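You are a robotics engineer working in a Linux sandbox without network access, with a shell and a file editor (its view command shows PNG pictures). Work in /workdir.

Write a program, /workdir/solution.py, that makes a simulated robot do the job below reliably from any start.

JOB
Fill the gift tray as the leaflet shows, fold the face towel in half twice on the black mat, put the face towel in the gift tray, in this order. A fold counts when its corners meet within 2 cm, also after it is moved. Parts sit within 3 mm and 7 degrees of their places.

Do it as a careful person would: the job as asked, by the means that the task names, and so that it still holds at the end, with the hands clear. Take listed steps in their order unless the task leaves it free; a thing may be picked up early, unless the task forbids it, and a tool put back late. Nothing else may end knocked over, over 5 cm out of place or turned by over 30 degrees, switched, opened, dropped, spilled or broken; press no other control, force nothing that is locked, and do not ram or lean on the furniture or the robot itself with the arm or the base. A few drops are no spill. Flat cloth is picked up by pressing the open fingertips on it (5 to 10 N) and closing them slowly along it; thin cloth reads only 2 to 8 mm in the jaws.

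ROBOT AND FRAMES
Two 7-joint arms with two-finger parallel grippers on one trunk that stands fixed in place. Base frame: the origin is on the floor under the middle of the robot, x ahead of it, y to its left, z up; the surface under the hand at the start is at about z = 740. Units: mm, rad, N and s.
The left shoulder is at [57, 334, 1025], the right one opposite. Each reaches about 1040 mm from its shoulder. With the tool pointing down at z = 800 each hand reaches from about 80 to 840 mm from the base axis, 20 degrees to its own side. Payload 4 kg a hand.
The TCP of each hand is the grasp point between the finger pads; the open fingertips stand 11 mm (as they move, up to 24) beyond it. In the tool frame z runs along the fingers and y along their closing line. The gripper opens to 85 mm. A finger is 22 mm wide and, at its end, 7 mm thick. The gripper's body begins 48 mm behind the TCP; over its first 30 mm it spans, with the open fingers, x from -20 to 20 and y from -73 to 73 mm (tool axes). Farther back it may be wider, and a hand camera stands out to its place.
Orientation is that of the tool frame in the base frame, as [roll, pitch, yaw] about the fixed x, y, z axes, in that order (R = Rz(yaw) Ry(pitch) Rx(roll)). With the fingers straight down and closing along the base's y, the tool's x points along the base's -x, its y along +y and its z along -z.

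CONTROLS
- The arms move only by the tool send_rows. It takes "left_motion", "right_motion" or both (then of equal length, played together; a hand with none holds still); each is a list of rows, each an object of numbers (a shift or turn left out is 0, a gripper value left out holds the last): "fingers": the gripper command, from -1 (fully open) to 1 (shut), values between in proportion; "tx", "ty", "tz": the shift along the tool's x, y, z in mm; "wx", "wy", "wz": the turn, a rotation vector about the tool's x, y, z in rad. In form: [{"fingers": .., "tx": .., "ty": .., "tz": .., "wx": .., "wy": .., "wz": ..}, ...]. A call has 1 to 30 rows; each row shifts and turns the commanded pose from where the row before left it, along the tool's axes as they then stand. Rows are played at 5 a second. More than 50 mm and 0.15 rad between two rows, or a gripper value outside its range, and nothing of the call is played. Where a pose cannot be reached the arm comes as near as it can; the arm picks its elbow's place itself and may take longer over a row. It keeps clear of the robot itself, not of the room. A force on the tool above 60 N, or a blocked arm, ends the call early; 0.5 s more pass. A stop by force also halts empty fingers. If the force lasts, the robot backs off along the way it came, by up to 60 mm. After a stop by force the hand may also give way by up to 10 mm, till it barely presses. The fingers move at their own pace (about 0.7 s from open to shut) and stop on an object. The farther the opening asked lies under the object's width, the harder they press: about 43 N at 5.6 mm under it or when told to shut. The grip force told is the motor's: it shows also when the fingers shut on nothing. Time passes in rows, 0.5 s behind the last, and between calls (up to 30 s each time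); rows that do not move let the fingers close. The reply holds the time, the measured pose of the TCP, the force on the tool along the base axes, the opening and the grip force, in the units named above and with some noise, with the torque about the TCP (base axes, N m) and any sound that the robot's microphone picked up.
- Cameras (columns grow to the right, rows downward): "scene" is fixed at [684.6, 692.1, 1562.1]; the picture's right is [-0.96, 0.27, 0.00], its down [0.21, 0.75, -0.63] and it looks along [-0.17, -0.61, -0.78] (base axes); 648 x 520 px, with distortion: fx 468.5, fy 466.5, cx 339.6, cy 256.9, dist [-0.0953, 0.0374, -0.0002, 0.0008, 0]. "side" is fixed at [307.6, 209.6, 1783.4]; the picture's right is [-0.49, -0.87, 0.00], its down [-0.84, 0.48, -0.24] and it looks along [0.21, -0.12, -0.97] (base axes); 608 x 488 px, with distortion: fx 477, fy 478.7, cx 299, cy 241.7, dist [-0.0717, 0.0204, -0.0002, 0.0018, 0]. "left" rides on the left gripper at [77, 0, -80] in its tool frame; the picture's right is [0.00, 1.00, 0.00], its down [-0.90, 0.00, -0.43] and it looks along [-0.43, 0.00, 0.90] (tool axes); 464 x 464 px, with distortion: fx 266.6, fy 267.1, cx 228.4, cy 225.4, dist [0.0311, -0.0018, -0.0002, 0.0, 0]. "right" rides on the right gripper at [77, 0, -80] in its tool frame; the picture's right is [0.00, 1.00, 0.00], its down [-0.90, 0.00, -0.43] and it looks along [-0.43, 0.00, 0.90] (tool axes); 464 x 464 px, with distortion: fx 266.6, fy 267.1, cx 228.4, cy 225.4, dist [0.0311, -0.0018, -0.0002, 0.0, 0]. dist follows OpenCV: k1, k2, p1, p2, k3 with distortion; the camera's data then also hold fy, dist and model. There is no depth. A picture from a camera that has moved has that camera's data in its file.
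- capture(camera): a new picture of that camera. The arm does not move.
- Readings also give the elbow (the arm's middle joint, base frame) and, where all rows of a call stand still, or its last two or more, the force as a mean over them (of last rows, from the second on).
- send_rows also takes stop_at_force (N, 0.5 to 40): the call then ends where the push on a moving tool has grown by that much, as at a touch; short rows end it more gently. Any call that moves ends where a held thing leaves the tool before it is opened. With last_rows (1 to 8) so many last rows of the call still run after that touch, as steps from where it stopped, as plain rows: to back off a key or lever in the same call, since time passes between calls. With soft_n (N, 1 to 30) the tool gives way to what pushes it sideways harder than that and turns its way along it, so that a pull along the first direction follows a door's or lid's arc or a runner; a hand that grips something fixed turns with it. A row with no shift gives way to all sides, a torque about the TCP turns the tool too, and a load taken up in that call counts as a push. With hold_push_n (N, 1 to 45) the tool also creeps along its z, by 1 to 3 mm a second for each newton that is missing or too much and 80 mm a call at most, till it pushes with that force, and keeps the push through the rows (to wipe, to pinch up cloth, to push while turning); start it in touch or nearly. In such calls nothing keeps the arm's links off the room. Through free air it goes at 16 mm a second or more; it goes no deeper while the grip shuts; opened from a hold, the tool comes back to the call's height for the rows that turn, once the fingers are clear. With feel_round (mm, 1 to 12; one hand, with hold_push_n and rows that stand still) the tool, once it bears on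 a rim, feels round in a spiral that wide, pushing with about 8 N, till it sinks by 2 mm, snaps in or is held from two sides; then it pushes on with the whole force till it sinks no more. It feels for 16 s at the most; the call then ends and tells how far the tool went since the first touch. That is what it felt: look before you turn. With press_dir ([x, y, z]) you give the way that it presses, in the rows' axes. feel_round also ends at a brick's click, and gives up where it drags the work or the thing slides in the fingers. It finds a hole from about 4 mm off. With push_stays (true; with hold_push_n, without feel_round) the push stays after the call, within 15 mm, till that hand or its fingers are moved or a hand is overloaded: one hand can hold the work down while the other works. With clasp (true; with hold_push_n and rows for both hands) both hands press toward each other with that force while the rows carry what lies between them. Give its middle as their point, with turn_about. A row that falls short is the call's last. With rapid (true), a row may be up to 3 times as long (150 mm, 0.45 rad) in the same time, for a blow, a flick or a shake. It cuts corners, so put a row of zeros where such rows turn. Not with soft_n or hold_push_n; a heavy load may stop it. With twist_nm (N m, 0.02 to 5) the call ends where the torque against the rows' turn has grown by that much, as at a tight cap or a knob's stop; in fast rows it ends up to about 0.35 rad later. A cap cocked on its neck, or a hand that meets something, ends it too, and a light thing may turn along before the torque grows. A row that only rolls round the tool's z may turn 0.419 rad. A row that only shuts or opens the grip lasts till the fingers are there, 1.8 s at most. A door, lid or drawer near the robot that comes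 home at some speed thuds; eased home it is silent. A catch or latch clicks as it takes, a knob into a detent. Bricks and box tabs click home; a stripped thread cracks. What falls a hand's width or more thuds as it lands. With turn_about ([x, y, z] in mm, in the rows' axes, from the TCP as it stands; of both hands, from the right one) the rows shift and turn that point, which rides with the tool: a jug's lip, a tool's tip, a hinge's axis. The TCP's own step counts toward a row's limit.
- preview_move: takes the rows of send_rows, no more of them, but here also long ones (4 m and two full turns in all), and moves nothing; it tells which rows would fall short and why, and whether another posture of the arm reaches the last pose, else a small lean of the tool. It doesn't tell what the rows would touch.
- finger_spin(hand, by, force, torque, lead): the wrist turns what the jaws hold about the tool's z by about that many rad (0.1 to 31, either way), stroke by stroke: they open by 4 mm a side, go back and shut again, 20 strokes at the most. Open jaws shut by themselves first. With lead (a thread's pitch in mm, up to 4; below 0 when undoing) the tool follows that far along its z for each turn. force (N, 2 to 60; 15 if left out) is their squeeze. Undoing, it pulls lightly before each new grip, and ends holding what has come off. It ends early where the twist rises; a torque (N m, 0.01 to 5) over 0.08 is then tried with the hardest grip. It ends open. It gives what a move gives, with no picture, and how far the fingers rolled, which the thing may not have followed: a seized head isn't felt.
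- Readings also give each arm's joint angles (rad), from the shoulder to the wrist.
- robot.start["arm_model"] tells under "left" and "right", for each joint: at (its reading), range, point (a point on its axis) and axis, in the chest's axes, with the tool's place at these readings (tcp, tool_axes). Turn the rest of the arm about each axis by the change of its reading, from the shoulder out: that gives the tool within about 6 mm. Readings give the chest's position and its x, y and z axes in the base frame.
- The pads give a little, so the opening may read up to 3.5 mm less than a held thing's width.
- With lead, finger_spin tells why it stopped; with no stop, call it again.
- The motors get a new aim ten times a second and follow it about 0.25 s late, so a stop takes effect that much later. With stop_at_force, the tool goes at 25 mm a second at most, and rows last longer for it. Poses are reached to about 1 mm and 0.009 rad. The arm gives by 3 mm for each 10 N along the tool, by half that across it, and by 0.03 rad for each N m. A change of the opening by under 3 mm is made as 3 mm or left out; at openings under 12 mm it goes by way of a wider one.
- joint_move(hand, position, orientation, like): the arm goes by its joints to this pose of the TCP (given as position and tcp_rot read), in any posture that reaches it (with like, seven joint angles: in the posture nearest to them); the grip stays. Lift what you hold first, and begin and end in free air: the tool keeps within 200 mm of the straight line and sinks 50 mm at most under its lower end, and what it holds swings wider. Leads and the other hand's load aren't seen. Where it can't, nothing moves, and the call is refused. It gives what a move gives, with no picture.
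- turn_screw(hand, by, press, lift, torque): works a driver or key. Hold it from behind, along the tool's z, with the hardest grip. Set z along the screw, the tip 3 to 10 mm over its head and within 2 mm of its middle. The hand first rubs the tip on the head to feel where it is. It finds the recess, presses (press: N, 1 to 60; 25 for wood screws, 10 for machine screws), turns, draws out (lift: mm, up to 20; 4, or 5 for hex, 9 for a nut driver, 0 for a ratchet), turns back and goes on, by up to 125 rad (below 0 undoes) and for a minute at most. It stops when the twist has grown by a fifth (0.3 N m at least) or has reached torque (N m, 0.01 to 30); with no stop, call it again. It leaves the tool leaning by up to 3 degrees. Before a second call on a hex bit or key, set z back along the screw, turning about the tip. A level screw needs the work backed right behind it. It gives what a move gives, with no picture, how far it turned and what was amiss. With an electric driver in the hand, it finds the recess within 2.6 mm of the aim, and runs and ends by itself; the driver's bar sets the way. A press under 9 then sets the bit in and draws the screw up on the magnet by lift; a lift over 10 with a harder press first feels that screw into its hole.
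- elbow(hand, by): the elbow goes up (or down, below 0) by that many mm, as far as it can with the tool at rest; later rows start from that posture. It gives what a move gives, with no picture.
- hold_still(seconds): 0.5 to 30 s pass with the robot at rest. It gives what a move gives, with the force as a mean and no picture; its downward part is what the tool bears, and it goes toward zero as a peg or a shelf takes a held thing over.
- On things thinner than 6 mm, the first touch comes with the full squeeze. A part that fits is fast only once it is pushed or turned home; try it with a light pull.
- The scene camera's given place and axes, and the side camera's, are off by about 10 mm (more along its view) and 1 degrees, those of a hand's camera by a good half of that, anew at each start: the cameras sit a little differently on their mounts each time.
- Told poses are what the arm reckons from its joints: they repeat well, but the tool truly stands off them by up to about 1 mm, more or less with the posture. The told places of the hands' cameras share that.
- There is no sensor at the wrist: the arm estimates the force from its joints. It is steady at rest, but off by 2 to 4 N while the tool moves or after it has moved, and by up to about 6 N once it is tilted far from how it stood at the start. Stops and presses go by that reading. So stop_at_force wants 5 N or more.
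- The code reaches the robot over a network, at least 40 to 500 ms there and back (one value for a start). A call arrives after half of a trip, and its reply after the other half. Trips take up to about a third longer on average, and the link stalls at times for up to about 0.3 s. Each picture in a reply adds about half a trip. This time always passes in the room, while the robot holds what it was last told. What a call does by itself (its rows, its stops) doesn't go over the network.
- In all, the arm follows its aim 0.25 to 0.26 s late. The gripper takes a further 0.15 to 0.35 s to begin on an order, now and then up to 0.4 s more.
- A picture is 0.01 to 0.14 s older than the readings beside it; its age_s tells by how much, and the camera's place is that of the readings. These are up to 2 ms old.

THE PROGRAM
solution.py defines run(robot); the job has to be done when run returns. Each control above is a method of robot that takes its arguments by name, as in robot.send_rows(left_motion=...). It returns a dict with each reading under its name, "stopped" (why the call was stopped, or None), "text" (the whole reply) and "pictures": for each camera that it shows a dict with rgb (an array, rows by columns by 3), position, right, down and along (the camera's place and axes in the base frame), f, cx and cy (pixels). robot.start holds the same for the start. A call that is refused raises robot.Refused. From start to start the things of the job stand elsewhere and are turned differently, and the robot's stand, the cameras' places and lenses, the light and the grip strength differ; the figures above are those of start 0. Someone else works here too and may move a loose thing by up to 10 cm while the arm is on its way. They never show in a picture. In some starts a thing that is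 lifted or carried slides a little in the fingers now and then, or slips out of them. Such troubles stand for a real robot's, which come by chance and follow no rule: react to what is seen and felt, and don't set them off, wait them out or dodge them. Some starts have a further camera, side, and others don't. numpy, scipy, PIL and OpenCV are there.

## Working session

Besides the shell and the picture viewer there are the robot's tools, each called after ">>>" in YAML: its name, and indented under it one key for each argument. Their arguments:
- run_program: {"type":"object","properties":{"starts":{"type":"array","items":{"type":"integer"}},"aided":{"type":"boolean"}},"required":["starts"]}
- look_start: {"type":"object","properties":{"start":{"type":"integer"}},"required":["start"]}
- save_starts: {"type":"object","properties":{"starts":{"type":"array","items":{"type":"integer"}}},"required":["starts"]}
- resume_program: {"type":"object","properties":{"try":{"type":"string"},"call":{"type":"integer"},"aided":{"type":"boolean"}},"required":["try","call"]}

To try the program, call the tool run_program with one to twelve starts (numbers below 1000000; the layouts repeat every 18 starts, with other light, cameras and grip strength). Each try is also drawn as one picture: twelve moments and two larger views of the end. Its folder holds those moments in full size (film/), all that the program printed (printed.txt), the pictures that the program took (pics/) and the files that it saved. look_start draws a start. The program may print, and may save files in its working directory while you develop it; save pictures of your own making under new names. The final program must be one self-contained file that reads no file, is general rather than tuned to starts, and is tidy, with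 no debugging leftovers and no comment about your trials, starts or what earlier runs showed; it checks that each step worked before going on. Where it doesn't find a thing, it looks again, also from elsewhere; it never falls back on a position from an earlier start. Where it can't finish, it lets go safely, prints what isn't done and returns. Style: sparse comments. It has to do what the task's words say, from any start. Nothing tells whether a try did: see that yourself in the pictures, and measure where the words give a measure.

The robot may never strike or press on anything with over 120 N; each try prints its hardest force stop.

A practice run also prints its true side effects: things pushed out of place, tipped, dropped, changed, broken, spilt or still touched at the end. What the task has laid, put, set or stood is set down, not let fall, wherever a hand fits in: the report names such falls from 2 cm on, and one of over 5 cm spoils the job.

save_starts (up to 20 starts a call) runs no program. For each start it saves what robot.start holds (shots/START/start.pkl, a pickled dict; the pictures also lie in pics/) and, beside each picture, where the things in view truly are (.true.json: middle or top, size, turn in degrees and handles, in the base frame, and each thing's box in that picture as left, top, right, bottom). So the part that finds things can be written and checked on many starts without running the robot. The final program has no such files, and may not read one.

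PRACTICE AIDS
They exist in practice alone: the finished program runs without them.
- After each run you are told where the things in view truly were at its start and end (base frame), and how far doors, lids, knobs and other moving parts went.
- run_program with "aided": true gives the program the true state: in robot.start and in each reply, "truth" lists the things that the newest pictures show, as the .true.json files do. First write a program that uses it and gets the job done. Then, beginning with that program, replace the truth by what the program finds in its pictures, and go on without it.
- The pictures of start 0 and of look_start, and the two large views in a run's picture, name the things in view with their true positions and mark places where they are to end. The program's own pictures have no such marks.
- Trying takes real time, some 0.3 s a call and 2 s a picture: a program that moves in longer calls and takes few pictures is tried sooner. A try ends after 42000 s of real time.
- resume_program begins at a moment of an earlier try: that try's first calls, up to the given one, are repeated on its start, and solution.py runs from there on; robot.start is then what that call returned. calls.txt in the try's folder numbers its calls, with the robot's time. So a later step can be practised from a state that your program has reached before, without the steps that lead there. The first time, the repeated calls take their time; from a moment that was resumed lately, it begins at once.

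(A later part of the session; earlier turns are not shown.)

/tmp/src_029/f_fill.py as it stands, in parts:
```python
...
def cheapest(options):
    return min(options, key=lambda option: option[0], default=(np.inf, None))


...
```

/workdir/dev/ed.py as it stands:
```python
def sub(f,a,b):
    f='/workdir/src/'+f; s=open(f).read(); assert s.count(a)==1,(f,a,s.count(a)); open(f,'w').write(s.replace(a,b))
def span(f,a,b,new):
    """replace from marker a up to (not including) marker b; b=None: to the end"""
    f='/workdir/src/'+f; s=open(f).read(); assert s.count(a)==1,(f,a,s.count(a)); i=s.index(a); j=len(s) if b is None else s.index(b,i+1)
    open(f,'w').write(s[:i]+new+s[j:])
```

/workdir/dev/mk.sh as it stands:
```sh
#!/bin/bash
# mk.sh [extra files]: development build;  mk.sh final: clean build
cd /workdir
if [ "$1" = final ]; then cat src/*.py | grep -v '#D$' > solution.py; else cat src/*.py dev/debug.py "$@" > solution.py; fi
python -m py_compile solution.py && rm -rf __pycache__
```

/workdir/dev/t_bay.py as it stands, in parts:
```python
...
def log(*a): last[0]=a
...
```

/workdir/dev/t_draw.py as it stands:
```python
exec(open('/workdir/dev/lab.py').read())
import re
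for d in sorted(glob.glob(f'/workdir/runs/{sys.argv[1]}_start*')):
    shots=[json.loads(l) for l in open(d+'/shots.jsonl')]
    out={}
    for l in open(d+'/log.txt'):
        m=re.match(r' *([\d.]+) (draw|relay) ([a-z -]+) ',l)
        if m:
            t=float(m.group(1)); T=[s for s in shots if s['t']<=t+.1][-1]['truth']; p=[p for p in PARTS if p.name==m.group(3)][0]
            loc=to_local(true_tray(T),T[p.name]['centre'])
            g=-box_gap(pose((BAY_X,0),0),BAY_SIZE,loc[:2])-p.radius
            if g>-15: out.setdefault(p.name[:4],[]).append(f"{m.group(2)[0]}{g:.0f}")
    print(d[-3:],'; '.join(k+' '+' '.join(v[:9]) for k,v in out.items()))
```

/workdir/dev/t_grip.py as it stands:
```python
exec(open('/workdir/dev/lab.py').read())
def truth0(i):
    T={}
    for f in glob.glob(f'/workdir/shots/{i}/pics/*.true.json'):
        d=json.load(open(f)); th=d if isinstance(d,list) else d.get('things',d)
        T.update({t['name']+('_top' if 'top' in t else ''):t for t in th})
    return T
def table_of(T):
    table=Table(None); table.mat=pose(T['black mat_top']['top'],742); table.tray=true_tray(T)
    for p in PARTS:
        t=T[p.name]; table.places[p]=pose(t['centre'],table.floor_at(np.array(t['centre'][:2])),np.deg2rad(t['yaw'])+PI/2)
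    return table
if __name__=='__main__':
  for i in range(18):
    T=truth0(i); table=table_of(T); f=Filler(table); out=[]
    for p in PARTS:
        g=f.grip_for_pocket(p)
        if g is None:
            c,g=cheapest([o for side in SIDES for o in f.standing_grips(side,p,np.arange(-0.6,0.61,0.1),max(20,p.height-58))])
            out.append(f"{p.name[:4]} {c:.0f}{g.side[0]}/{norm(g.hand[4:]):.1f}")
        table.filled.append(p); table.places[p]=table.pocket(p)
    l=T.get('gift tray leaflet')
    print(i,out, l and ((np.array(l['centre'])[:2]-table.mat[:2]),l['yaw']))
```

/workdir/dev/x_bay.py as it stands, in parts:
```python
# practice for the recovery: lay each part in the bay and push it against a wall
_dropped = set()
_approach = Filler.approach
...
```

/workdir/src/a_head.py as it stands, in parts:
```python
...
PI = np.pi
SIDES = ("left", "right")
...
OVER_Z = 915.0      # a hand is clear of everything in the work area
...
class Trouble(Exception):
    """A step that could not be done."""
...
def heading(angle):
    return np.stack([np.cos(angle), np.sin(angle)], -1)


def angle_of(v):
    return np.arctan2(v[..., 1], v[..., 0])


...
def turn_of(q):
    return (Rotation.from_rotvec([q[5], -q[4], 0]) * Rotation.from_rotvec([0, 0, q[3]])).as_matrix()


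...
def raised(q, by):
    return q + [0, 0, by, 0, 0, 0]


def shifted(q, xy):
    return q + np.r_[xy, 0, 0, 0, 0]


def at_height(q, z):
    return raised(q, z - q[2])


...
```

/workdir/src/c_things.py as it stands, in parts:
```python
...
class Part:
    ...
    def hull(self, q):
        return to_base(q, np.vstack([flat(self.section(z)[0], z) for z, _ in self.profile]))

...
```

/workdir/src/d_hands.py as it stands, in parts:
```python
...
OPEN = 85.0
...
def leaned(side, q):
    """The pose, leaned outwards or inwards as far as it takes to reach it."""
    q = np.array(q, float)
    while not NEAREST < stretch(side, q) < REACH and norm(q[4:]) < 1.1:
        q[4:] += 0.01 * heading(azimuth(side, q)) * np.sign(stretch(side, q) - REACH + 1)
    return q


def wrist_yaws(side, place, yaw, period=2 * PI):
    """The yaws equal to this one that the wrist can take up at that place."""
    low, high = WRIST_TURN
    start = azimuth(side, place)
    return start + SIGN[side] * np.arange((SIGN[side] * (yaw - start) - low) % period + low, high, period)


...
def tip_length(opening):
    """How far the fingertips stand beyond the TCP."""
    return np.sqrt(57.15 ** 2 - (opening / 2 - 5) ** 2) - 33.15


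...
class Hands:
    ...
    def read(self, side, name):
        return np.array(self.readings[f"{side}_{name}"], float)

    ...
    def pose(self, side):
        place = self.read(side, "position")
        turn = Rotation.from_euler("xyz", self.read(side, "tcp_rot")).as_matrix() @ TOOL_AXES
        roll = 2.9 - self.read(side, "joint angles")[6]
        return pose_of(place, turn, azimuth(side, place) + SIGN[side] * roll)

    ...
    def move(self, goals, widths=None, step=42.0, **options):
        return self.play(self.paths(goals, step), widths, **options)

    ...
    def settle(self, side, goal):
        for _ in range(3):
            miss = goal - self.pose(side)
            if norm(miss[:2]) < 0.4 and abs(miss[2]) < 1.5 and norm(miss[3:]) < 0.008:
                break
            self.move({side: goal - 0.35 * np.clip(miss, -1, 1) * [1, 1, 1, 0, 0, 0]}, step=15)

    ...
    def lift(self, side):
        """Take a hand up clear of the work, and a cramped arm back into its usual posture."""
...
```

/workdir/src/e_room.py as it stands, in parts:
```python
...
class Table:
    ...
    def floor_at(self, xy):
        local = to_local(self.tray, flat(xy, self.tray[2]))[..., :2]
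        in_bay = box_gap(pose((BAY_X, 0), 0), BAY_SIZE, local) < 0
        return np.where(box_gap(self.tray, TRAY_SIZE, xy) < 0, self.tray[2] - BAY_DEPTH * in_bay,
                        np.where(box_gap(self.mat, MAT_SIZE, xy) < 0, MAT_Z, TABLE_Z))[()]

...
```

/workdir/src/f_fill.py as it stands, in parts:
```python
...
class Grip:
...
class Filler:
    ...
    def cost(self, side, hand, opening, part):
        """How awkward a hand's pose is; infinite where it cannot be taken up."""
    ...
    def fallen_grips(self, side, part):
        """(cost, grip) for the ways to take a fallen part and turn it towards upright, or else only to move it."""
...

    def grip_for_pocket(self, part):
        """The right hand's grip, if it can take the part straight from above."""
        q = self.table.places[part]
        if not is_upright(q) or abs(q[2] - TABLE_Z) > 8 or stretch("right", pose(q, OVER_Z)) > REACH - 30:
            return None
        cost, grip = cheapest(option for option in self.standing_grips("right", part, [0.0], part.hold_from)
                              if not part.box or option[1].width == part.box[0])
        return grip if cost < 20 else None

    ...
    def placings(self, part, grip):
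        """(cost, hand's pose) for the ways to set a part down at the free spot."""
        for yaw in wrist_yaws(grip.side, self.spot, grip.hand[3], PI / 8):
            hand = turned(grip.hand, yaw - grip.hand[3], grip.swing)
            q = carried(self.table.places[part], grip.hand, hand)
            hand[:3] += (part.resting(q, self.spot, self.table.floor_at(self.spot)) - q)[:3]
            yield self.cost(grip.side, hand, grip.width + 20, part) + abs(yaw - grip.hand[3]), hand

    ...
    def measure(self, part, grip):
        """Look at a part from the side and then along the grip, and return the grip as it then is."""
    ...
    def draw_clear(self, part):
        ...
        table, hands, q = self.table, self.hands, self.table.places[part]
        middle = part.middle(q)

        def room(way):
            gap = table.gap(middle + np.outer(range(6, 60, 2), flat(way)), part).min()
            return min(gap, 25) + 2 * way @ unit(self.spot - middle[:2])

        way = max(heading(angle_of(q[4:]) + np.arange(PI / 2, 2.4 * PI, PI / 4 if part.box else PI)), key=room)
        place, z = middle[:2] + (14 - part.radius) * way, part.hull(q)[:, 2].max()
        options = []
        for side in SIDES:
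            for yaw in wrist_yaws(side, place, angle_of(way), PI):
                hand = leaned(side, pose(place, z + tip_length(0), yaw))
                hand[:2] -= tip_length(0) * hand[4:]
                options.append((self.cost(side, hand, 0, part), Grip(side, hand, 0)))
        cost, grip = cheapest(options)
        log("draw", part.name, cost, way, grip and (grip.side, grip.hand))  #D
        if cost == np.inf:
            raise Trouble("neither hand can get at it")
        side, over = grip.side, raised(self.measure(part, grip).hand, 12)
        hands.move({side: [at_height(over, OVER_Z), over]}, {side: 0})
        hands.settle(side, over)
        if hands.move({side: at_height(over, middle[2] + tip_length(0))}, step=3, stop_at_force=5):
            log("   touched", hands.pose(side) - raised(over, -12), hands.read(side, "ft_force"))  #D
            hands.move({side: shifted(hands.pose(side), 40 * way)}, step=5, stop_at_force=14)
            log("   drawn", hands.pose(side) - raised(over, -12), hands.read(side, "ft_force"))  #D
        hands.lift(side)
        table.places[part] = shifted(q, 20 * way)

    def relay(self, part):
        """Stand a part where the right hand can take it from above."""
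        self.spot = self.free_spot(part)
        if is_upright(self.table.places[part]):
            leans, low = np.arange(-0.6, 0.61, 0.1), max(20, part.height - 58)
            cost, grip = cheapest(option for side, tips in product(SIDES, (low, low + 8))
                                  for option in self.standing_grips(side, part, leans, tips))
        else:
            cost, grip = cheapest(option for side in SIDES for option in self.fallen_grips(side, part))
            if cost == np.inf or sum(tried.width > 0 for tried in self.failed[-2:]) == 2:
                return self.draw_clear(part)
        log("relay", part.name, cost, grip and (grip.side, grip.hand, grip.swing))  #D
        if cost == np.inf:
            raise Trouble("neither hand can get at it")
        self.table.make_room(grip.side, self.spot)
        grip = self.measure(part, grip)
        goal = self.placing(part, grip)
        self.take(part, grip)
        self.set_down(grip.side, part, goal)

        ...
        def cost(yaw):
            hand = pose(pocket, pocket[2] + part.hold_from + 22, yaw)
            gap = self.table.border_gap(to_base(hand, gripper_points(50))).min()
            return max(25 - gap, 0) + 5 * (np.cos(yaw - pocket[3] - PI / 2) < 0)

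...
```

```bash
cd /workdir && cat src/e_room.py src/z_run.py dev/debug.py
```

```text
# ---------------------------------------------------------------- the table

# The work area, from the middle of the mat. The leaflet leans back behind it.
AREA_FRONT, AREA_BACK, AREA_LEFT, AREA_RIGHT = -230.0, 205.0, 375.0, -520.0
LEAFLET_LEFT = 220.0
TOWEL_TINT = (39, 80, 0.22, 0.25)


class Table:
    """What is known of the things on the table, and the looking that keeps it up to date."""

    def __init__(self, hands):
        self.hands = hands
        self.mat = self.tray = None
        self.places = {}
        self.filled = []
        self.cloth = np.zeros((0, 2))

    # -- room

    def pocket(self, part):
        """The pose of a part in its pocket."""
        return np.r_[to_base(self.tray, (POCKET_X, part.pocket_y, -POCKET_DEPTH)), self.tray[3:]]

    def floor_at(self, xy):
        local = to_local(self.tray, flat(xy, self.tray[2]))[..., :2]
        in_bay = box_gap(pose((BAY_X, 0), 0), BAY_SIZE, local) < 0
        return np.where(box_gap(self.tray, TRAY_SIZE, xy) < 0, self.tray[2] - BAY_DEPTH * in_bay,
                        np.where(box_gap(self.mat, MAT_SIZE, xy) < 0, MAT_Z, TABLE_Z))[()]

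    def border_gap(self, points, thing=None):
        """Distance of points from what stands round the work area, which widens to take in a thing."""
        x, y, z = np.moveaxis(points - np.r_[self.mat[:2], TABLE_Z], -1, 0)
        back, left, beside = AREA_BACK, AREA_LEFT, LEAFLET_LEFT
        if thing is not None:
            tx, ty = thing[:2] - self.mat[:2]
            left = max(left, ty + 45)
            if tx > back + 50 and ty > 100:
                beside = min(beside, ty - 30)
            elif ty < beside:
                back = max(back, tx + 25)
        leaflet = np.maximum.reduce([0.9 * (back + 0.48 * z - x), y - beside, z - 275])
        return np.minimum.reduce([leaflet, np.maximum(left - y, z - 160), np.maximum(y - AREA_RIGHT, z - 90)])

    def in_area(self, xy):
        x, y = xy - self.mat[:2]
        return AREA_FRONT - 10 < x < 430 and AREA_RIGHT + 20 < y < 470

    def tray_gap(self, points):
        local = to_local(self.tray, points)
        return np.maximum.reduce([box_gap(np.zeros(6), TRAY_SIZE, local[:, :2]), local[:, 2],
                                  -box_gap(pose((BAY_X, 0), 0), BAY_SIZE, local[:, :2])])

    def gap(self, points, part=None, leeway=0.0):
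        """Distance of points from everything but the table and that part."""
        gaps = [self.border_gap(points, self.places.get(part)) + leeway, self.tray_gap(points)]
        gaps += [other.gap(q, points) for other, q in self.places.items() if other is not part]
        if len(self.cloth):
            beside = norm(points[:, None, :2] - self.cloth).min(1)
            gaps.append(np.maximum(beside + 4, points[:, 2] - TABLE_Z - 45))
        return np.min(gaps, 0)

    # -- looking

    def outlook(self, side, xy, z=HIGH_Z, yaw=0.0, back=0.0):
        """A pose to look from, lifted until the hand is clear of what stands round the work area."""
        yaw = nearest_yaw(side, xy, yaw)
        place = np.asarray(xy) - back * heading(yaw)
        q = pose(place, z, nearest_yaw(side, place, yaw))
        while q[2] < HIGH_Z and self.border_gap(to_base(leaned(side, q), gripper_points(OPEN))).min() < 12:
            q = raised(q, 20)
        return q

    def look_from(self, goals, height=OVER_Z):
        self.hands.travel(goals, height, {side: OPEN for side in goals if not self.hands.holds(side)}, 80)
        return {side: self.hands.look(side) for side in goals}

    def make_room(self, side, *places):
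        """Take the other hand away from where this one is to work."""
        other = OTHER[side]
        least = max(SIGN[other] * place[1] for place in places) + 330
        if SIGN[other] * self.hands.pose(other)[1] < least - 20:
            xy = (min(self.mat[0] - 70, 450), SIGN[other] * max(least, 200))
            self.hands.travel({other: self.outlook(other, xy)}, OVER_Z)

    def survey(self):
        """Find the mat and the tray, and by their edges how the cameras sit on the hands."""
        views = {side: [] for side in SIDES}
        for x, y in ((430, 215), (520, 170), (330, 280), (500, 330)):
            goals = {side: self.outlook(side, (x, y * SIGN[side]), 1130) for side in SIDES}
            for side, view in self.look_from(goals, HIGH_Z).items():
                views[side].append(view)
            self.mat = find_mat(views["left"] + views["right"])
            self.tray = find_tray(views["right"][-1:], self.filled)
            if self.mat is not None and self.tray is not None and self.calibrate(views["right"][-1]):
                return
        raise Trouble("the mat or the tray is not to be seen")

    def calibrate(self, overview):
        views = {"left": [], "right": [overview]}
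        for offset, left_yaw, along, roll, z in (((-60, 230), 0, 20, 0.1, 990), ((60, 200), PI / 2, 80, 1.6, 930),
                                                 ((0, 200), PI, 20, 3.1, 990), ((150, 230), 0.6, 80, 4.6, 930)):
            xy = to_base(self.tray, (along, 0, 0))[:2]
            goals = {"left": self.outlook("left", self.mat[:2] + offset, HIGH_Z, left_yaw),
                     "right": self.outlook("right", xy, z, azimuth("right", xy) - roll)}
            for side, view in self.look_from(goals).items():
                views[side].append(view)
        mount_spread = (6, 6, 9, 0.012, 0.012, 0.012)
        self.mat, mat_share = fit_outline(views["left"], mat_outline, self.mat, (10, 10, 0.1, 0.05, 1e-4, 1e-4),
                                          (18, 10, 6, 4, 2, 2), mount_spread)
        self.tray[2:] = tray_top(self.mat, self.tray), self.tray[3], 0, 0
        for outline, reaches in ((tray_contour, (28, 16, 8, 4)), (tray_outline(self.filled), (4, 3, 2, 2))):
            self.tray, share = fit_outline(views["right"], outline, self.tray, (10, 10, 0.05, 0.05, 0.007, 0.007),
                                           reaches, mount_spread)
        log("calibrated", self.mat, self.tray, mat_share, share, *self.hands.mount.values())  #D
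        if mat_share < 0.6 or share < 0.75:
            self.hands.mount["left"][:] = self.hands.mount["right"][:] = 0
            return False
        self.spot_parts(views["left"])
        return True

    def follow_tray(self, views, hidden=(), least_share=0.62):
        """Bring the tray's pose up to date. False if the views do not show the tray."""
        def fit(start, reaches, tilt=2e-4, outline=tray_outline(self.filled)):
            parts = [part.hull(carried(self.pocket(part), self.tray, start)) for part in self.filled]
            return fit_outline([view.without([*parts, *hidden]) for view in views], outline, start,
                               (3, 3, 0.02, 0.02, tilt, tilt), reaches)

        rough = fit(self.tray, (14, 8, 4), outline=tray_contour)[0]
        tray, share = max((fit(start, (3, 2, 2)) for start in (self.tray, rough)), key=lambda item: item[1])
        if share < least_share and (found := find_tray(views, self.filled)) is not None:
            tray, share = fit(at_height(found, tray_top(self.mat, found)), (4, 2, 2), 0.005)
        log("tray", tray, share, tray_error(tray))  #D
        if share < least_share:
            return False
        self.tray = tray
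        self.places.update({part: self.pocket(part) for part in self.filled})
        return True

    def find_tray_again(self):
        for shift in ((0, 0), (-60, 80), (60, -80)):
            goal = self.outlook("right", self.tray[:2] + shift, 1100, back=40)
            self.make_room("right", goal)
            if self.follow_tray([self.look_from({"right": goal})["right"]]):
                return
        raise Unseen("the tray is not to be seen")

    def refresh(self):
        """Look over the whole work area again."""
        goals = {"left": self.outlook("left", self.mat[:2] + (-70, 190), 1080),
                 "right": self.outlook("right", (self.tray[0] - 50, min(self.tray[1], self.mat[1] - 230)))}
        views = list(self.look_from(goals).values())
        if not self.follow_tray(views[1:]):
            self.find_tray_again()
        grid = Grid(self.mat[:2] - 330, self.mat[:2] + 330, 6)
        yellow, _ = grid.plan(views, lambda view: view.tint(*TOWEL_TINT), TABLE_Z + 10)
        mask = cv2.morphologyEx((yellow > 0.4).astype(np.uint8), cv2.MORPH_OPEN, np.ones((3, 3)))
        mask[box_gap(self.tray, TRAY_SIZE, grid.xy) < 15] = 0
        self.cloth = grid.xy[::2, ::2][mask[::2, ::2] > 0]
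        return views

    # -- parts

    def last_seen(self, part):
        return part.middle(self.places[part])[:2] if part in self.places else None

    def sightings(self, views, part, tilts, known, tried=()):
        """(score, pose) of what looks like the part, the likeliest first; the leaflet's pictures count for less."""
        seeds = [known] * (known is not None) + [xy for xy in blob_places(views, part) if self.in_area(xy)]
        found = []
        for xy in [xy for xy in seeds if is_apart(xy, tried)][:20]:
            score, q = likeliest(best_shift(views, part, part.resting(stance, xy, self.floor_at(xy)), 15, 3)
                                 for stance in part.stances(tilts))
            xy = part.middle(q)[:2]
            if score > 0.1 and is_apart(xy, tried):
                moved = 0 if known is None else min(norm(xy - known), 180)
                at_leaflet = xy[0] > self.mat[0] + AREA_BACK + 15 and xy[1] < self.mat[1] + 100
                found.append(((score + fit_part(views, part, q)[1]) / 2 - moved / 1500 - 0.2 * at_leaflet, q))
        return sorted(found, key=lambda item: -item[0])

    def spot_parts(self, views):
        """Note where the loose parts stand."""
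        for part in PARTS:
            if part not in self.filled and is_upright(self.places.get(part, np.zeros(6))):
                for score, q in self.sightings(views, part, [0], self.last_seen(part))[:1]:
                    log("spot", part.name, score, q, error(part, q))  #D
                    if score > 0.35:
                        self.places[part] = q

    def views_round(self, side, xy, yaws, z=OVER_Z):
        goals = [self.outlook(side, xy, z, yaw, back=55) for yaw in yaws]
        self.make_room(side, *goals)
        return [self.look_from({side: goal})[side] for goal in goals]

    def stance_in(self, views, part, xy):
        """(score, pose) of a part near xy that may stand, lie or lean, also on top of something."""
        floor = self.floor_at(xy)
        tries = [best_shift(views, part, part.resting(stance, xy, floor + lift), 24, 4)
                 for stance in part.stances((0, 0.6, 1.1, PI / 2, 2.0, PI)) for lift in (0, 14, 30)]
        tries.sort(key=lambda item: -item[0])
        kept = []
        for _, q in tries:
            if len(kept) < 7 and all(norm(turn_of(q)[:, 2] - turn_of(other)[:, 2]) > 0.6 or
                                     (part.box and abs(wrap(q[3] - other[3], PI)) > 0.5) for other in kept):
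                kept.append(q)
        fits = []
        for q in kept:
            slides = [0] if is_upright(q) else range(-21, 22, 7)
            along = [q + np.r_[turn_of(q)[:, 2] * slide, 0, 0, 0] for slide in slides]
            q = max(along, key=lambda q: fit_part(views, part, q, (3, 3, 3, 0.15, 0.15, 0.15))[1])
            fits.append(rated_fit(views, part, q))
        for score, q in sorted(fits, key=lambda fit: -fit[0])[:2]:
            for _ in range(3):
                if score > 0.25 and likeliest(fits)[0] < 0.6:
                    score, q = likeliest([(score, q)] + [rated_fit(views, part, near) for near in nudges(part, q)])
                    fits.append((score, q))
        log("   stances", *[f"{s:.2f}/{np.rad2deg(norm(q[4:])):.0f}@{np.rad2deg(angle_of(-q[4:])):.0f}" for s, q in fits])  #D
        return likeliest(fits)

    def sits(self, part, views):
        """Whether the views show the part down in its pocket."""
        q = self.pocket(part)
        sunk, proud = (fit_part(views, part, raised(q, lift), (1, 1, 1, 0.01, 0.01, 0.01), True)[1]
                       for lift in (0, POCKET_DEPTH))
        log("   sits", sunk, proud, error(part, q))  #D
        return sunk > max(proud, 0.35)

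    def check_pockets(self):
        """Strike off the parts that are no longer seen to sit in their pockets."""
        self.find_tray_again()
        row = to_base(self.tray, (POCKET_X, 0, 0))[:2]
        views = self.views_round("right", row, wrist_yaws("right", row, self.tray[3], PI), 940)
        self.follow_tray(views)
        for part in [part for part in self.filled if not self.sits(part, views)]:
            if not (self.examine(part, self.pocket(part)[:2]) and self.is_seated(part)):
                self.filled.remove(part)

    def is_seated(self, part):
        miss = self.places[part][:3] - self.pocket(part)[:3]
        return is_upright(self.places[part]) and norm(miss[:2]) < 4 and abs(miss[2]) < 6

    def examine(self, part, xy):
        """Look at a place from three sides. True if the part is there; its pose is then noted."""
        side = cheapest((abs(norm(xy - shoulder(side)[:2]) - 500), side) for side in SIDES if is_handy(side, xy))[1]
        at_pocket = norm(xy - self.pocket(part)[:2]) < 20
        side = "right" if at_pocket else side
        views = self.views_round(side, xy, azimuth(side, xy) + SIGN[side] * np.array([0.3, 2.1, 4.0]))
        if at_pocket and self.follow_tray(views) and self.sits(part, views):
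            self.places[part] = self.pocket(part)
            return True
        near = [part.middle(q)[:2] for _, q in self.sightings(views, part, (0, PI / 2, PI), xy)]
        score, q = self.stance_in(views, part, next((seen for seen in near if norm(seen - xy) < 90), xy))
        log("examine", part.name, xy, score, q, error(part, q))  #D
        xy = part.middle(q)[:2]
        if score < 0.47 or not self.in_area(xy):
            return False
        if part.label:
            top = turn_of(self.places.get(part, np.zeros(6)))[:, 2]
            log("   twins", [f"{label_score(views, part, twin):.3f}/{np.rad2deg(norm(twin[4:])):.0f}" for twin in part.twins(q)])  #D
            q = max(part.twins(q), key=lambda twin: label_score(views, part, twin) + 0.03 * top @ turn_of(twin)[:, 2])
        standing = is_upright(q) and abs(q[2] - self.floor_at(xy)) < 5
        self.places[part] = pose(xy, self.floor_at(xy), q[3]) if standing else q
        return True

    def search(self, part):
        """Find a part that may have been moved or have fallen over, looking from more and more places."""
        views, tried = self.refresh(), [self.pocket(other)[:2] for other in self.filled]
        known = self.last_seen(part)
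        for look in range(10):
            if look:
                offset = np.array([(80, -60)[look % 2], (320, 220, 170)[look % 3]])
                goals = {side: self.outlook(side, self.mat[:2] + offset * (1, SIGN[side]), 1020 if look < 3 else 940,
                                            SIGN[side] * (look * 1.75 % 5.5)) for side in SIDES}
                views = views[-2:] + list(self.look_from(goals).values())
            for score, q in self.sightings(views, part, (0, PI / 2, PI), known, tried)[:3]:
                xy = part.middle(q)[:2]
                log("  sighting", score, xy, error(part, q))  #D
                if score > (0.15 if look > 1 else 0.3) and is_apart(xy, tried):
                    tried.append(xy)
                    if self.examine(part, xy):
                        return
        raise Unseen("it is not to be seen")


def run(robot):
    table = Table(Hands(robot))
    filler, folder = Filler(table), Folder(table)
    steps = [("find the mat and the gift tray", table.survey),
             ("fill the gift tray", filler.fill),
             ("fold the face towel twice and put it in the gift tray", folder.finish),
             ("see that the gifts still sit in their pockets", filler.fill)]
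    for done, (_, step) in enumerate(steps):
        try:
            step()
        except SETBACKS as trouble:
            table.hands.let_go()
            print(f"Stopped: {trouble}. Not done: {'; '.join(name for name, _ in steps[done:])}.")
            return
    print("Done.")

# ---- development logging
import time as _time, json as _json
np.set_printoptions(precision=2, suppress=True, linewidth=250)
_D = {"truth": {}, "t": 0, "n": 0, "f": None, "t0": _time.time()}


def log(*a):
    if _D["f"] is None:
        _D["f"] = open("log.txt", "w") if not _D.get("offline") else __import__("sys").stdout
    print(f"{_D['t']:6.1f}", *[round(float(x), 2) if isinstance(x, (float, np.floating)) else x for x in a], file=_D["f"], flush=True)


def _take_truth(reply):
    _D["t"] = reply.get("t", _D["t"])
    for t in reply.get("truth", []) or []:
        _D["truth"][t["name"] + ("_top" if "top" in t else "")] = t


def log_call(hands, paths, k, options):
    r = hands.readings
    _D["n"] += 1
    _take_truth(r)
    with open("moves.txt", "a") as f:
        for s, p in paths.items():
            print(_D["n"], r["t"], s, hands.pose(s), "miss", hands.pose(s) - p[k], "w", r[s + "_grip_width"], r[s + "_grip_force"], "F", r[s + "_ft_force"], "j", r[s + "_joint angles"], "elbow", r[s + "_elbow"], options, (r["stopped"] or "")[:90], file=f)
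    if r["stopped"] and "as was asked" not in r["stopped"]:
        log("STOP", r["stopped"][:200])
    for l in r["text"].split("\n"):
        if any(w in l.lower() for w in ("sound", "thud", "fell short", "short", "click")):
            log("TEXT", l[:250])


def log_capture(hands, side, reply):
    _D["n"] += 1
    _take_truth(reply)
    with open("shots.jsonl", "a") as f:
        print(_json.dumps({"n": _D["n"], "t": _D["t"], "side": side, "mount": hands.mount[side].tolist(), "hand": hands.pose(side).tolist(), "width": hands.width(side), "truth": _D["truth"]}), file=f)


def error(part, q):
    t = _D["truth"].get(part.name)
    if t is None or q is None:
        return ""
    e = to_base(q, (0, 0, part.height / 2)) - t["centre"]
    return f"err {e.round(1)} tilt {t['tilt']}" + (f" dyaw {np.rad2deg(wrap(q[3] - np.deg2rad(t['yaw']) - PI / 2, PI)):.1f}" if part.box else "")


_print = print
def print(*a, **k):
    if "file" not in k:
        log("PRINT", *a)
    _print(*a, **k)


def tray_error(q):
    T = _D["truth"]
    if "gift tray" not in T or q is None:
        return ""
    t = T["gift tray"]
    return f"err {(q[:3] - t['centre'] - [0, 0, 15]).round(1)} {np.rad2deg(wrap(q[3] - np.deg2rad(t['yaw']) - PI / 2, PI)):.1f}"


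def in_hand(view, part, q, hand):
    f, share = fit_part([view], part, q, (0.5, 0.5, 4, 0.01, 0.01, 0.01))
    return to_local(hand, f[:3]) - to_local(hand, q[:3]), share, error(part, q)


def test_drop(filler, side, part):
    pass


def towel_truth(hands=None):
    if hands is not None:
        r = hands.robot.capture(camera="scene")
        _take_truth(r)
        with open("shots.jsonl", "a") as f:
            print(_json.dumps({"n": 0, "t": _D["t"], "side": "scene", "mount": [0] * 6, "hand": [0] * 6, "width": 85, "truth": _D["truth"]}), file=f)
    t = _D["truth"].get("face towel")
    if t is None:
        return ""
    c = np.array(t["own_corners"])
    return f"TRUE {c.astype(int).tolist()} open {t['lies_open']} top {t['top_z']} sides {norm(c - np.roll(c, -1, 0)).round().astype(int).tolist()}".replace(", ", ",")


def corner_truth(corner):
    t = _D["truth"].get("face towel")
    if t is None:
        return ""
    c = np.array(t["own_corners"])
    i = norm(c[:, :2] - corner.place).argmin()
    return f"nearest {'ABCD'[i]} off {(corner.place - c[i, :2]).round()} z {c[i, 2]}"


Corner.__repr__ = lambda c: f"<{c.place[0]:.0f},{c.place[1]:.0f} @{np.rad2deg(angle_of(c.inward)):.0f} f{c.flaw:.1f}>"


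def side_look(towel, side, xy, yaw, z=850, lean=0.6):
    """dev: an oblique picture of the cloth at xy"""
    q = hand_at(np.r_[np.asarray(xy) - 150 * heading(yaw), z], nearest_yaw(side, xy, yaw), lean)
    towel.hands.travel({side: q}, 900, {side: OPEN}, 80)
    towel.hands.look(side)
    towel.hands.move({side: at_height(q, 950) * [1, 1, 1, 1, 0, 0]}, slack=80)


def fold_truth():
    t = _D["truth"].get("face towel")
    if t is None:
        return ""
    c = np.array(t["own_corners"])
    d = norm(c[:, None, :2] - c[None, :, :2])
    return f"AB {d[0,1]:.0f} CD {d[2,3]:.0f} AD {d[0,3]:.0f} BC {d[1,2]:.0f} AC {d[0,2]:.0f} BD {d[1,3]:.0f} B-A {(c[1]-c[0]).astype(int)} C-D {(c[2]-c[3]).astype(int)} D-A {(c[3]-c[0]).astype(int)}"


def layers(folds=None, outline=None):
    """dev: corners relative to the bottom layer's, bottom to top, in the packet's axes (back, left)"""
    t = _D["truth"].get("face towel")
    if t is None:
        return ""
    c = np.array(t["own_corners"])
    if folds == 1 or "order" not in _D:
        order = _D.get("flat_order", [0, 1, 2, 3])
        _D["order"] = order
    c = c[_D["order"]]
    axes = np.eye(2)
    if outline is not None:
        ways, size = outline.axes()
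        left = ways[size.argmax()]
        left = left * np.sign((outline.centre - c[0, :2]) @ left)
        axes = np.array([-across(left), left])
    rel = lambda p, o: "(%d %d %d)" % tuple(np.round(np.r_[axes @ (p - o)[:2], (p - o)[2]]))
    if folds == 1:
        return f"R {rel(c[1], c[0])} L {rel(c[2], c[3])}"
    d = norm(c[:, None, :2] - c[None, :, :2])
    return f"{c[0].astype(int)} " + " ".join(rel(p, c[0]) for p in c[1:]) + f" MAX {d.max():.0f}"


def note_order():
    t = _D["truth"].get("face towel")
    if t is not None:
        c = np.array(t["own_corners"])[:, :2]
        _D["flat_order"] = list(np.argsort(angle_of(c - c.mean(0))))
```

```bash
cd /workdir && sed -n 1,110p src/c_things.py; ls runs | tail -15; python dev/t_draw.py 045; cat dev/state2.py
```

```text
# ---------------------------------------------------------------- things

@dataclass(frozen=True)
class Part:
    """A gift. Its frame has the origin in the middle of its foot and z along its height."""
    name: str
    profile: tuple      # (height, radius) from foot to top
    tint: tuple         # hue from, hue to, least saturation
    coloured: tuple     # heights between which it has that tint
    faint: float        # how much of the tint shows below them
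    hold_from: float    # height of the fingertips on it
    pocket_y: float
    pocket: tuple       # diameter, or length and width
    box: tuple = None   # length and width, if it is not round
    label: tuple = ()   # (height, weight): light and dark bands of its print, if only that tells top from foot

    @property
    def height(self):
        return self.profile[-1][0]

    @property
    def radius(self):
        return max(r for _, r in self.profile)

    def gap(self, q, points):
        """Distance of points from its surface."""
        local = to_local(q, points)
        if self.box:
            side = box_gap(np.zeros(6), self.box, local[..., :2])
        else:
            side = norm(local[..., :2]) - self.radius
        ends = np.abs(local[..., 2] - self.height / 2) - self.height / 2
        return np.hypot(np.maximum(side, 0), np.maximum(ends, 0)) + np.minimum(np.maximum(side, ends), 0)

    def section(self, z):
        if self.box:
            return rectangle(self.box, step=7, inset=2)
        return circle(2 * np.interp(z, *np.transpose(self.profile)), count=20)

    def hull(self, q):
        return to_base(q, np.vstack([flat(self.section(z)[0], z) for z, _ in self.profile]))

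    def middle(self, q):
        return to_base(q, (0, 0, self.height / 2))

    def resting(self, q, xy, floor):
        """q moved so that the part's middle is over xy and it touches the floor."""
        return q + np.r_[xy - self.middle(q)[:2], floor - self.hull(q)[:, 2].min(), 0, 0, 0]

    def stances(self, tilts):
        """Poses at the origin for each way in which it can be turned with one of these tilts."""
        for tilt in tilts:
            if self.box:
                period = {0: PI, PI / 2: PI / 2}.get(tilt, 2 * PI)
                yaws = np.arange(0, period, PI / 8) if tilt <= PI / 2 else []
            else:
                yaws = np.arange(0, 2 * PI, PI / 8) if 0 < tilt < PI else [0.0]
            for yaw in yaws:
                yield pose((0, 0), 0, yaw, tilt * across(heading(yaw)))

    def twins(self, q):
        """q and the other poses in which only its label would look different."""
        for angle in np.arange(0.001, 2 * PI, PI / 2 if self.box else PI):
            turn = turn_of(q) @ Rotation.from_rotvec((0, angle, 0)).as_matrix()
            yield pose_of(self.middle(q) - turn[:, 2] * self.height / 2, turn)

    def skin(self):
        """Points of its surface, their normals, and how much of its tint they have."""
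        points, normals = [], []
        for z in np.arange(3, self.height, 5.5):
            xy, normal = self.section(z)
            points.append(flat(xy, z))
            normals.append(flat(normal))
        for (z, up), share in product(((0, -1), (self.height, 1)), (0.25, 0.5, 0.7, 0.88)):
            xy = self.section(z)[0] * share
            points.append(flat(xy, z))
            normals.append(flat(xy * 0, up))
        points = np.vstack(points)
        tinted = np.where(points[:, 2] < self.coloured[0], self.faint, points[:, 2] <= self.coloured[1])
        return points, np.vstack(normals), tinted

    def silhouette(self, view, q):
        """Points, tangents and outward directions of its contour in a view."""
        eye = to_local(q, view.eye)
        up = np.array([0.0, 0.0, 1.0])
        pieces, rings = [], []
        for z, radius in self.profile:
            xy, normal = rectangle(self.box, step=4, inset=0.5) if self.box else circle(2 * radius, count=36)
            rings.append(flat(xy, z))
            pieces.append((rings[-1], flat(across(normal)), flat(normal)))
        for (z0, r0), (z1, r1) in zip(self.profile, self.profile[1:]):
            share = np.linspace(0.1, 0.9, int((z1 - z0) / 3) + 1)[:, None]
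            if self.box:
                feet = [np.multiply(self.box, signs) / 2 for signs in product((1, -1), repeat=2)]
            else:
                graze = np.arccos(min(r0 / max(norm(eye[:2]), 1e-3), 1))
                feet = [r0 * heading(angle_of(eye) + side * graze) for side in (1, -1)]
            for foot in feet:
                low, high = np.r_[foot, z0], np.r_[foot * r1 / r0, z1]
                line = low + share * (high - low)
                pieces.append((line, line * 0 + unit(high - low), line * 0 + flat(unit(foot))))
        points, tangents, outward = (np.vstack(column) for column in zip(*pieces))
        outward = outward + 0.3 * up * np.sign(points[:, 2:] - self.height / 2)
        outward = unit(np.cross(tangents, points - eye)) * np.sign(
            np.sum(np.cross(tangents, points - eye) * outward, 1))[:, None]
        filled = np.zeros(4 * np.array(view.val.shape), np.uint8)
        for pair in zip(rings, rings[1:]):
            corners = np.round(4 * view.project(to_base(q, np.vstack(pair)))).astype(np.int32)
044_start165
044_start169
044_start174
044_start176
044_start183
045_start148
045_start149
045_start150
045_start153
045_start154
045_start155
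045_start157
045_start159
045_start164
045_start183
148 face r19; lip  d0 d0 d3 d3 d4 d3 d3 d3 d5
149 face r-2; lip  d3 d4 d4 d4 d4 d4 d4 d4 d4
150 lip  d0 d-1 d-1 d-1 d-1 d-1 d-1 d-1 d-1
153 lip  d1 d1 d1 d1 d1 d1 d1 d1 d1
154 face r2; lip  r34; wrap r1; roll d-2 r29 r36; seru d-1 r23
155 lip  d1 d8 d9 d17 d19 d19 d18 r22; wrap r0; roll d4 d5 d7 d6 r19 r19 d19 r24; seru d13 r19
157 lip  d-1 d3 d3 d3 d7 d11 d17 d21 r28; wrap d2 d1 d10 r17; roll d5 d17 d17 r27; seru r41
159 face r-1; lip  d1 d1 d1 d1 d1 d1 d1 d1 d1
164 lip  d-1 d-1 d-1 d-1 d-1 d-1 d-1 d-1 d-1
183 face r-1; lip  d7 d7 d7 d7 d7 d7 d7 d7 d7
# state2.py RUN NFILLED: writes dev/x_state.py (state from a run's own first pictures) with a run() that goes on from there
__name__='x'
exec(open('/workdir/dev/t_cal.py').read())
h=Replay(sys.argv[1]); t=Table(h); t.spot_parts=lambda v:None; t.survey()
open('/workdir/dev/x_state.py','w').write(f'''

def _survey(table):
    _take_truth(table.hands.robot.start)
    for side, mount in { {s:h.mount[s].tolist() for s in SIDES} }.items():
        table.hands.mount[side][:] = mount
    table.hands.gain = { {s:h.gain[s].tolist() for s in SIDES} }
    table.mat, table.tray, table.filled = np.array({t.mat.tolist()}), np.array({t.tray.tolist()}), list(PARTS[:{sys.argv[2]}])
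    table.places = {{part: table.pocket(part) for part in table.filled}}


Table.survey = _survey
''')
```

```bash
cd /workdir && cat > /tmp/e.py <<'EOF'
exec(open('/workdir/dev/ed.py').read())
sub('f_fill.py','''    def grip_for_pocket(self, part):
''','''    def end_grips(self, side, part):
        """(cost, grip) for the ways to take a short, round, lying part by its ends, only to move it."""
        q = self.table.places[part]
        middle, axis = part.middle(q), turn_of(q)[:, 2]
        if part.box or part.height > OPEN - 15 or abs(axis[2]) > 0.12:
            return
        z = max(self.table.floor_at(middle[:2]) + 2, middle[2] - 8) + tip_length(part.height)
        for yaw, shift in product(wrist_yaws(side, middle, angle_of(axis) + PI / 2, PI), (-6, -3, 0, 3, 6)):
            grip = Grip(side, pose(middle[:2] + shift * heading(yaw), z, yaw), part.height)
            if (cost := self.cost(side, grip.hand, grip.width + 20, part)) < np.inf:
                yield cost + cheapest(self.placings(part, grip))[0] + 60 + abs(shift), grip

    def grip_for_pocket(self, part):
''')
span('f_fill.py','''        place, z = middle[:2] + (14 - part.radius) * way''','''    def relay(self, part):''','''        options = []
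        for side, ahead in product(SIDES, range(-7, 6, 2)):
            for yaw in wrist_yaws(side, middle, angle_of(way), PI):
                hand = leaned(side, pose(middle[:2] + ahead * way, part.hull(q)[:, 2].max() + tip_length(0), yaw))
                hand[:2] -= tip_length(0) * hand[4:]
                options.append((self.cost(side, hand, 0, part) + 8 * ahead, (Grip(side, hand, 0), ahead)))
        cost, (grip, ahead) = cheapest(options)
        log("draw", part.name, cost, way, ahead, grip and (grip.side, grip.hand))  #D
        if cost == np.inf:
            raise Trouble("neither hand can get at it")
        side, over = grip.side, raised(self.measure(part, grip).hand, 12)
        hands.move({side: [at_height(over, OVER_Z), over]}, {side: 0})
        hands.settle(side, over)
        roll = (9 - ahead) * way    # as far as it can roll without leaving the fingertips
        if hands.move({side: at_height(over, middle[2] + tip_length(0))}, step=3, stop_at_force=5):
            log("   touched", hands.pose(side) - raised(over, -12), hands.read(side, "ft_force"))  #D
            pressed = raised(hands.pose(side), -1.5)
            hands.move({side: [pressed, shifted(pressed, 2 * roll)]}, step=5, stop_at_force=20)
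            log("   drawn", hands.pose(side) - raised(over, -12), hands.read(side, "ft_force"))  #D
        hands.lift(side)
        table.places[part] = shifted(q, roll)

''')
sub('f_fill.py','''            cost, grip = cheapest(option for side in SIDES for option in self.fallen_grips(side, part))
''','''            cost, grip = cheapest(option for side, grips in product(SIDES, (self.fallen_grips, self.end_grips))
                                  for option in grips(side, part))
''')
EOF
python /tmp/e.py && sed -n '/def draw_clear/,/def pocket_yaw/p' src/f_fill.py | head -70; cat dev/t_bay.py
```

```text
    def draw_clear(self, part):
        """Press the shut fingertips on a fallen part, and roll or slide it to where there is more room."""
        table, hands, q = self.table, self.hands, self.table.places[part]
        middle = part.middle(q)

        def room(way):
            gap = table.gap(middle + np.outer(range(6, 60, 2), flat(way)), part).min()
            return min(gap, 25) + 2 * way @ unit(self.spot - middle[:2])

        way = max(heading(angle_of(q[4:]) + np.arange(PI / 2, 2.4 * PI, PI / 4 if part.box else PI)), key=room)
        options = []
        for side, ahead in product(SIDES, range(-7, 6, 2)):
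            for yaw in wrist_yaws(side, middle, angle_of(way), PI):
                hand = leaned(side, pose(middle[:2] + ahead * way, part.hull(q)[:, 2].max() + tip_length(0), yaw))
                hand[:2] -= tip_length(0) * hand[4:]
                options.append((self.cost(side, hand, 0, part) + 8 * ahead, (Grip(side, hand, 0), ahead)))
        cost, (grip, ahead) = cheapest(options)
        log("draw", part.name, cost, way, ahead, grip and (grip.side, grip.hand))  #D
        if cost == np.inf:
            raise Trouble("neither hand can get at it")
        side, over = grip.side, raised(self.measure(part, grip).hand, 12)
        hands.move({side: [at_height(over, OVER_Z), over]}, {side: 0})
        hands.settle(side, over)
        roll = (9 - ahead) * way    # as far as it can roll without leaving the fingertips
        if hands.move({side: at_height(over, middle[2] + tip_length(0))}, step=3, stop_at_force=5):
            log("   touched", hands.pose(side) - raised(over, -12), hands.read(side, "ft_force"))  #D
            pressed = raised(hands.pose(side), -1.5)
            hands.move({side: [pressed, shifted(pressed, 2 * roll)]}, step=5, stop_at_force=20)
            log("   drawn", hands.pose(side) - raised(over, -12), hands.read(side, "ft_force"))  #D
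        hands.lift(side)
        table.places[part] = shifted(q, roll)

    def relay(self, part):
        """Stand a part where the right hand can take it from above."""
        self.spot = self.free_spot(part)
        if is_upright(self.table.places[part]):
            leans, low = np.arange(-0.6, 0.61, 0.1), max(20, part.height - 58)
            cost, grip = cheapest(option for side, tips in product(SIDES, (low, low + 8))
                                  for option in self.standing_grips(side, part, leans, tips))
        else:
            cost, grip = cheapest(option for side, grips in product(SIDES, (self.fallen_grips, self.end_grips))
                                  for option in grips(side, part))
            if cost == np.inf or sum(tried.width > 0 for tried in self.failed[-2:]) == 2:
                return self.draw_clear(part)
        log("relay", part.name, cost, grip and (grip.side, grip.hand, grip.swing))  #D
        if cost == np.inf:
            raise Trouble("neither hand can get at it")
        self.table.make_room(grip.side, self.spot)
        grip = self.measure(part, grip)
        goal = self.placing(part, grip)
        self.take(part, grip)
        self.set_down(grip.side, part, goal)

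    def pocket_yaw(self, part):
__name__='x'; exec(open('/workdir/dev/t_grip.py').read())
class Stop(Exception): pass
def stop(self,part,grip): raise Stop(grip)
Filler.measure=stop; Table.make_room=lambda *a:None
last=[None]
def log(*a): last[0]=a
for i in (3,2,11,9):
    T=truth0(i); table=table_of(T); f=Filler(table)
    for p in PARTS:
        out=[]; t0=time.time()
        for k,slide,g in product((0,1),(0,1),(0,9,15,22)):
            bay=np.r_[to_base(table.tray,(BAY_X,0,-BAY_DEPTH)),table.tray[3:]]
            o=heading(bay[3]+k*PI/2); al=across(o)
            xy=bay[:2]+o*(BAY_SIZE[k]/2-p.radius-g)+al*slide*(BAY_SIZE[1-k]/2-p.height/2-1)
            table.places[p]=p.resting(pose((0,0),0,angle_of(o),PI/2*al),xy,bay[2])
            try: f.relay(p)
            except Stop as s:
                gr=s.args[0]; out.append(('D' if gr.width==0 else 'S' if abs(gr.swing)>.2 else 'M')+f'{last[0][2]:.0f}')
            except Trouble: out.append('XX')
        print(i,p.name[:6],' '.join(f'{o:4s}' for o in out),round((time.time()-t0)/16,1))
        table.filled.append(p); table.places[p]=table.pocket(p)
```

```bash
cd /workdir && sed -i "s/else 'M')/else 'E' if gr.width==p.height and not p.box else 'M')/" dev/t_bay.py && dev/mk.sh && timeout 500 python dev/t_bay.py | head -10; sed -i 's/^_dropped = set()/_dropped = {PARTS[0], PARTS[2]}/' dev/x_bay.py && dev/mk.sh dev/x_bay.py
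```

```text
3 face c E77  E72  E71  E71  M132 M127 M127 S97  E77  E71  E70  E70  M132 M128 M128 S97  0.5
3 lip ba E103 E81  E75  E72  D82  D7   D-35 S97  E102 E80  E75  E72  D8   D7   D-35 S100 0.2
3 wrappe S97  S96  S96  S96  D-40 D-42 D-42 S99  S99  S96  S95  S97  D-39 D-48 D-48 S99  0.5
3 roll-o D64  D-10 D-41 S109 D64  D-10 D-41 S100 D9   D-10 D-41 S108 D9   D-10 D-41 S100 0.1
3 serum  D-16 D-32 D-45 M123 D-16 D-32 D-45 S97  D-16 D-32 D-45 S104 D-16 D-32 D-45 S100 0.2
2 face c E79  E73  E72  E72  M132 M127 M127 S100 E77  E72  E70  E70  M134 M129 M129 S99  0.2
2 lip ba E104 E82  E77  E74  D81  D7   D-36 S101 E102 E81  E75  E72  D7   D7   D-35 S99  0.1
2 wrappe M107 M105 M105 S102 D-39 D-48 D-48 S102 S97  S95  S95  S95  D-40 D-40 D-40 S101 0.3
2 roll-o D65  D-9  D-40 S107 D64  D-10 D-41 S103 D9   D-10 D-41 S107 D9   D-10 D-41 S99  0.1
2 serum  D-15 D-31 D-44 M123 D-16 D-32 D-45 S101 D-16 D-32 D-45 S102 D-16 D-32 D-45 S99  0.1
```

```bash
cd /workdir && grep -h " relay " runs/04[0-5]_*/log.txt | grep -v ", 0.0)$" | sed -E 's/^ *[0-9.]+ relay ([a-z -]+) ([0-9.]+) .*/\2/' | sort -n | awk '{printf "%d ", $1}'
```

```text
36 44 45 47 47 47 47 47 47 48 48 48 48 51 51 52 53 57 59 60 60 60 60 62 68 69 70 75 84 90 97 100 101 101 106 112 119 121 125 128 137 144 144 152 159 161 161 161 163 163 165 165 166 185 188 188 205 213 214 215 220 221 223 224 224 228 243 244 
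```

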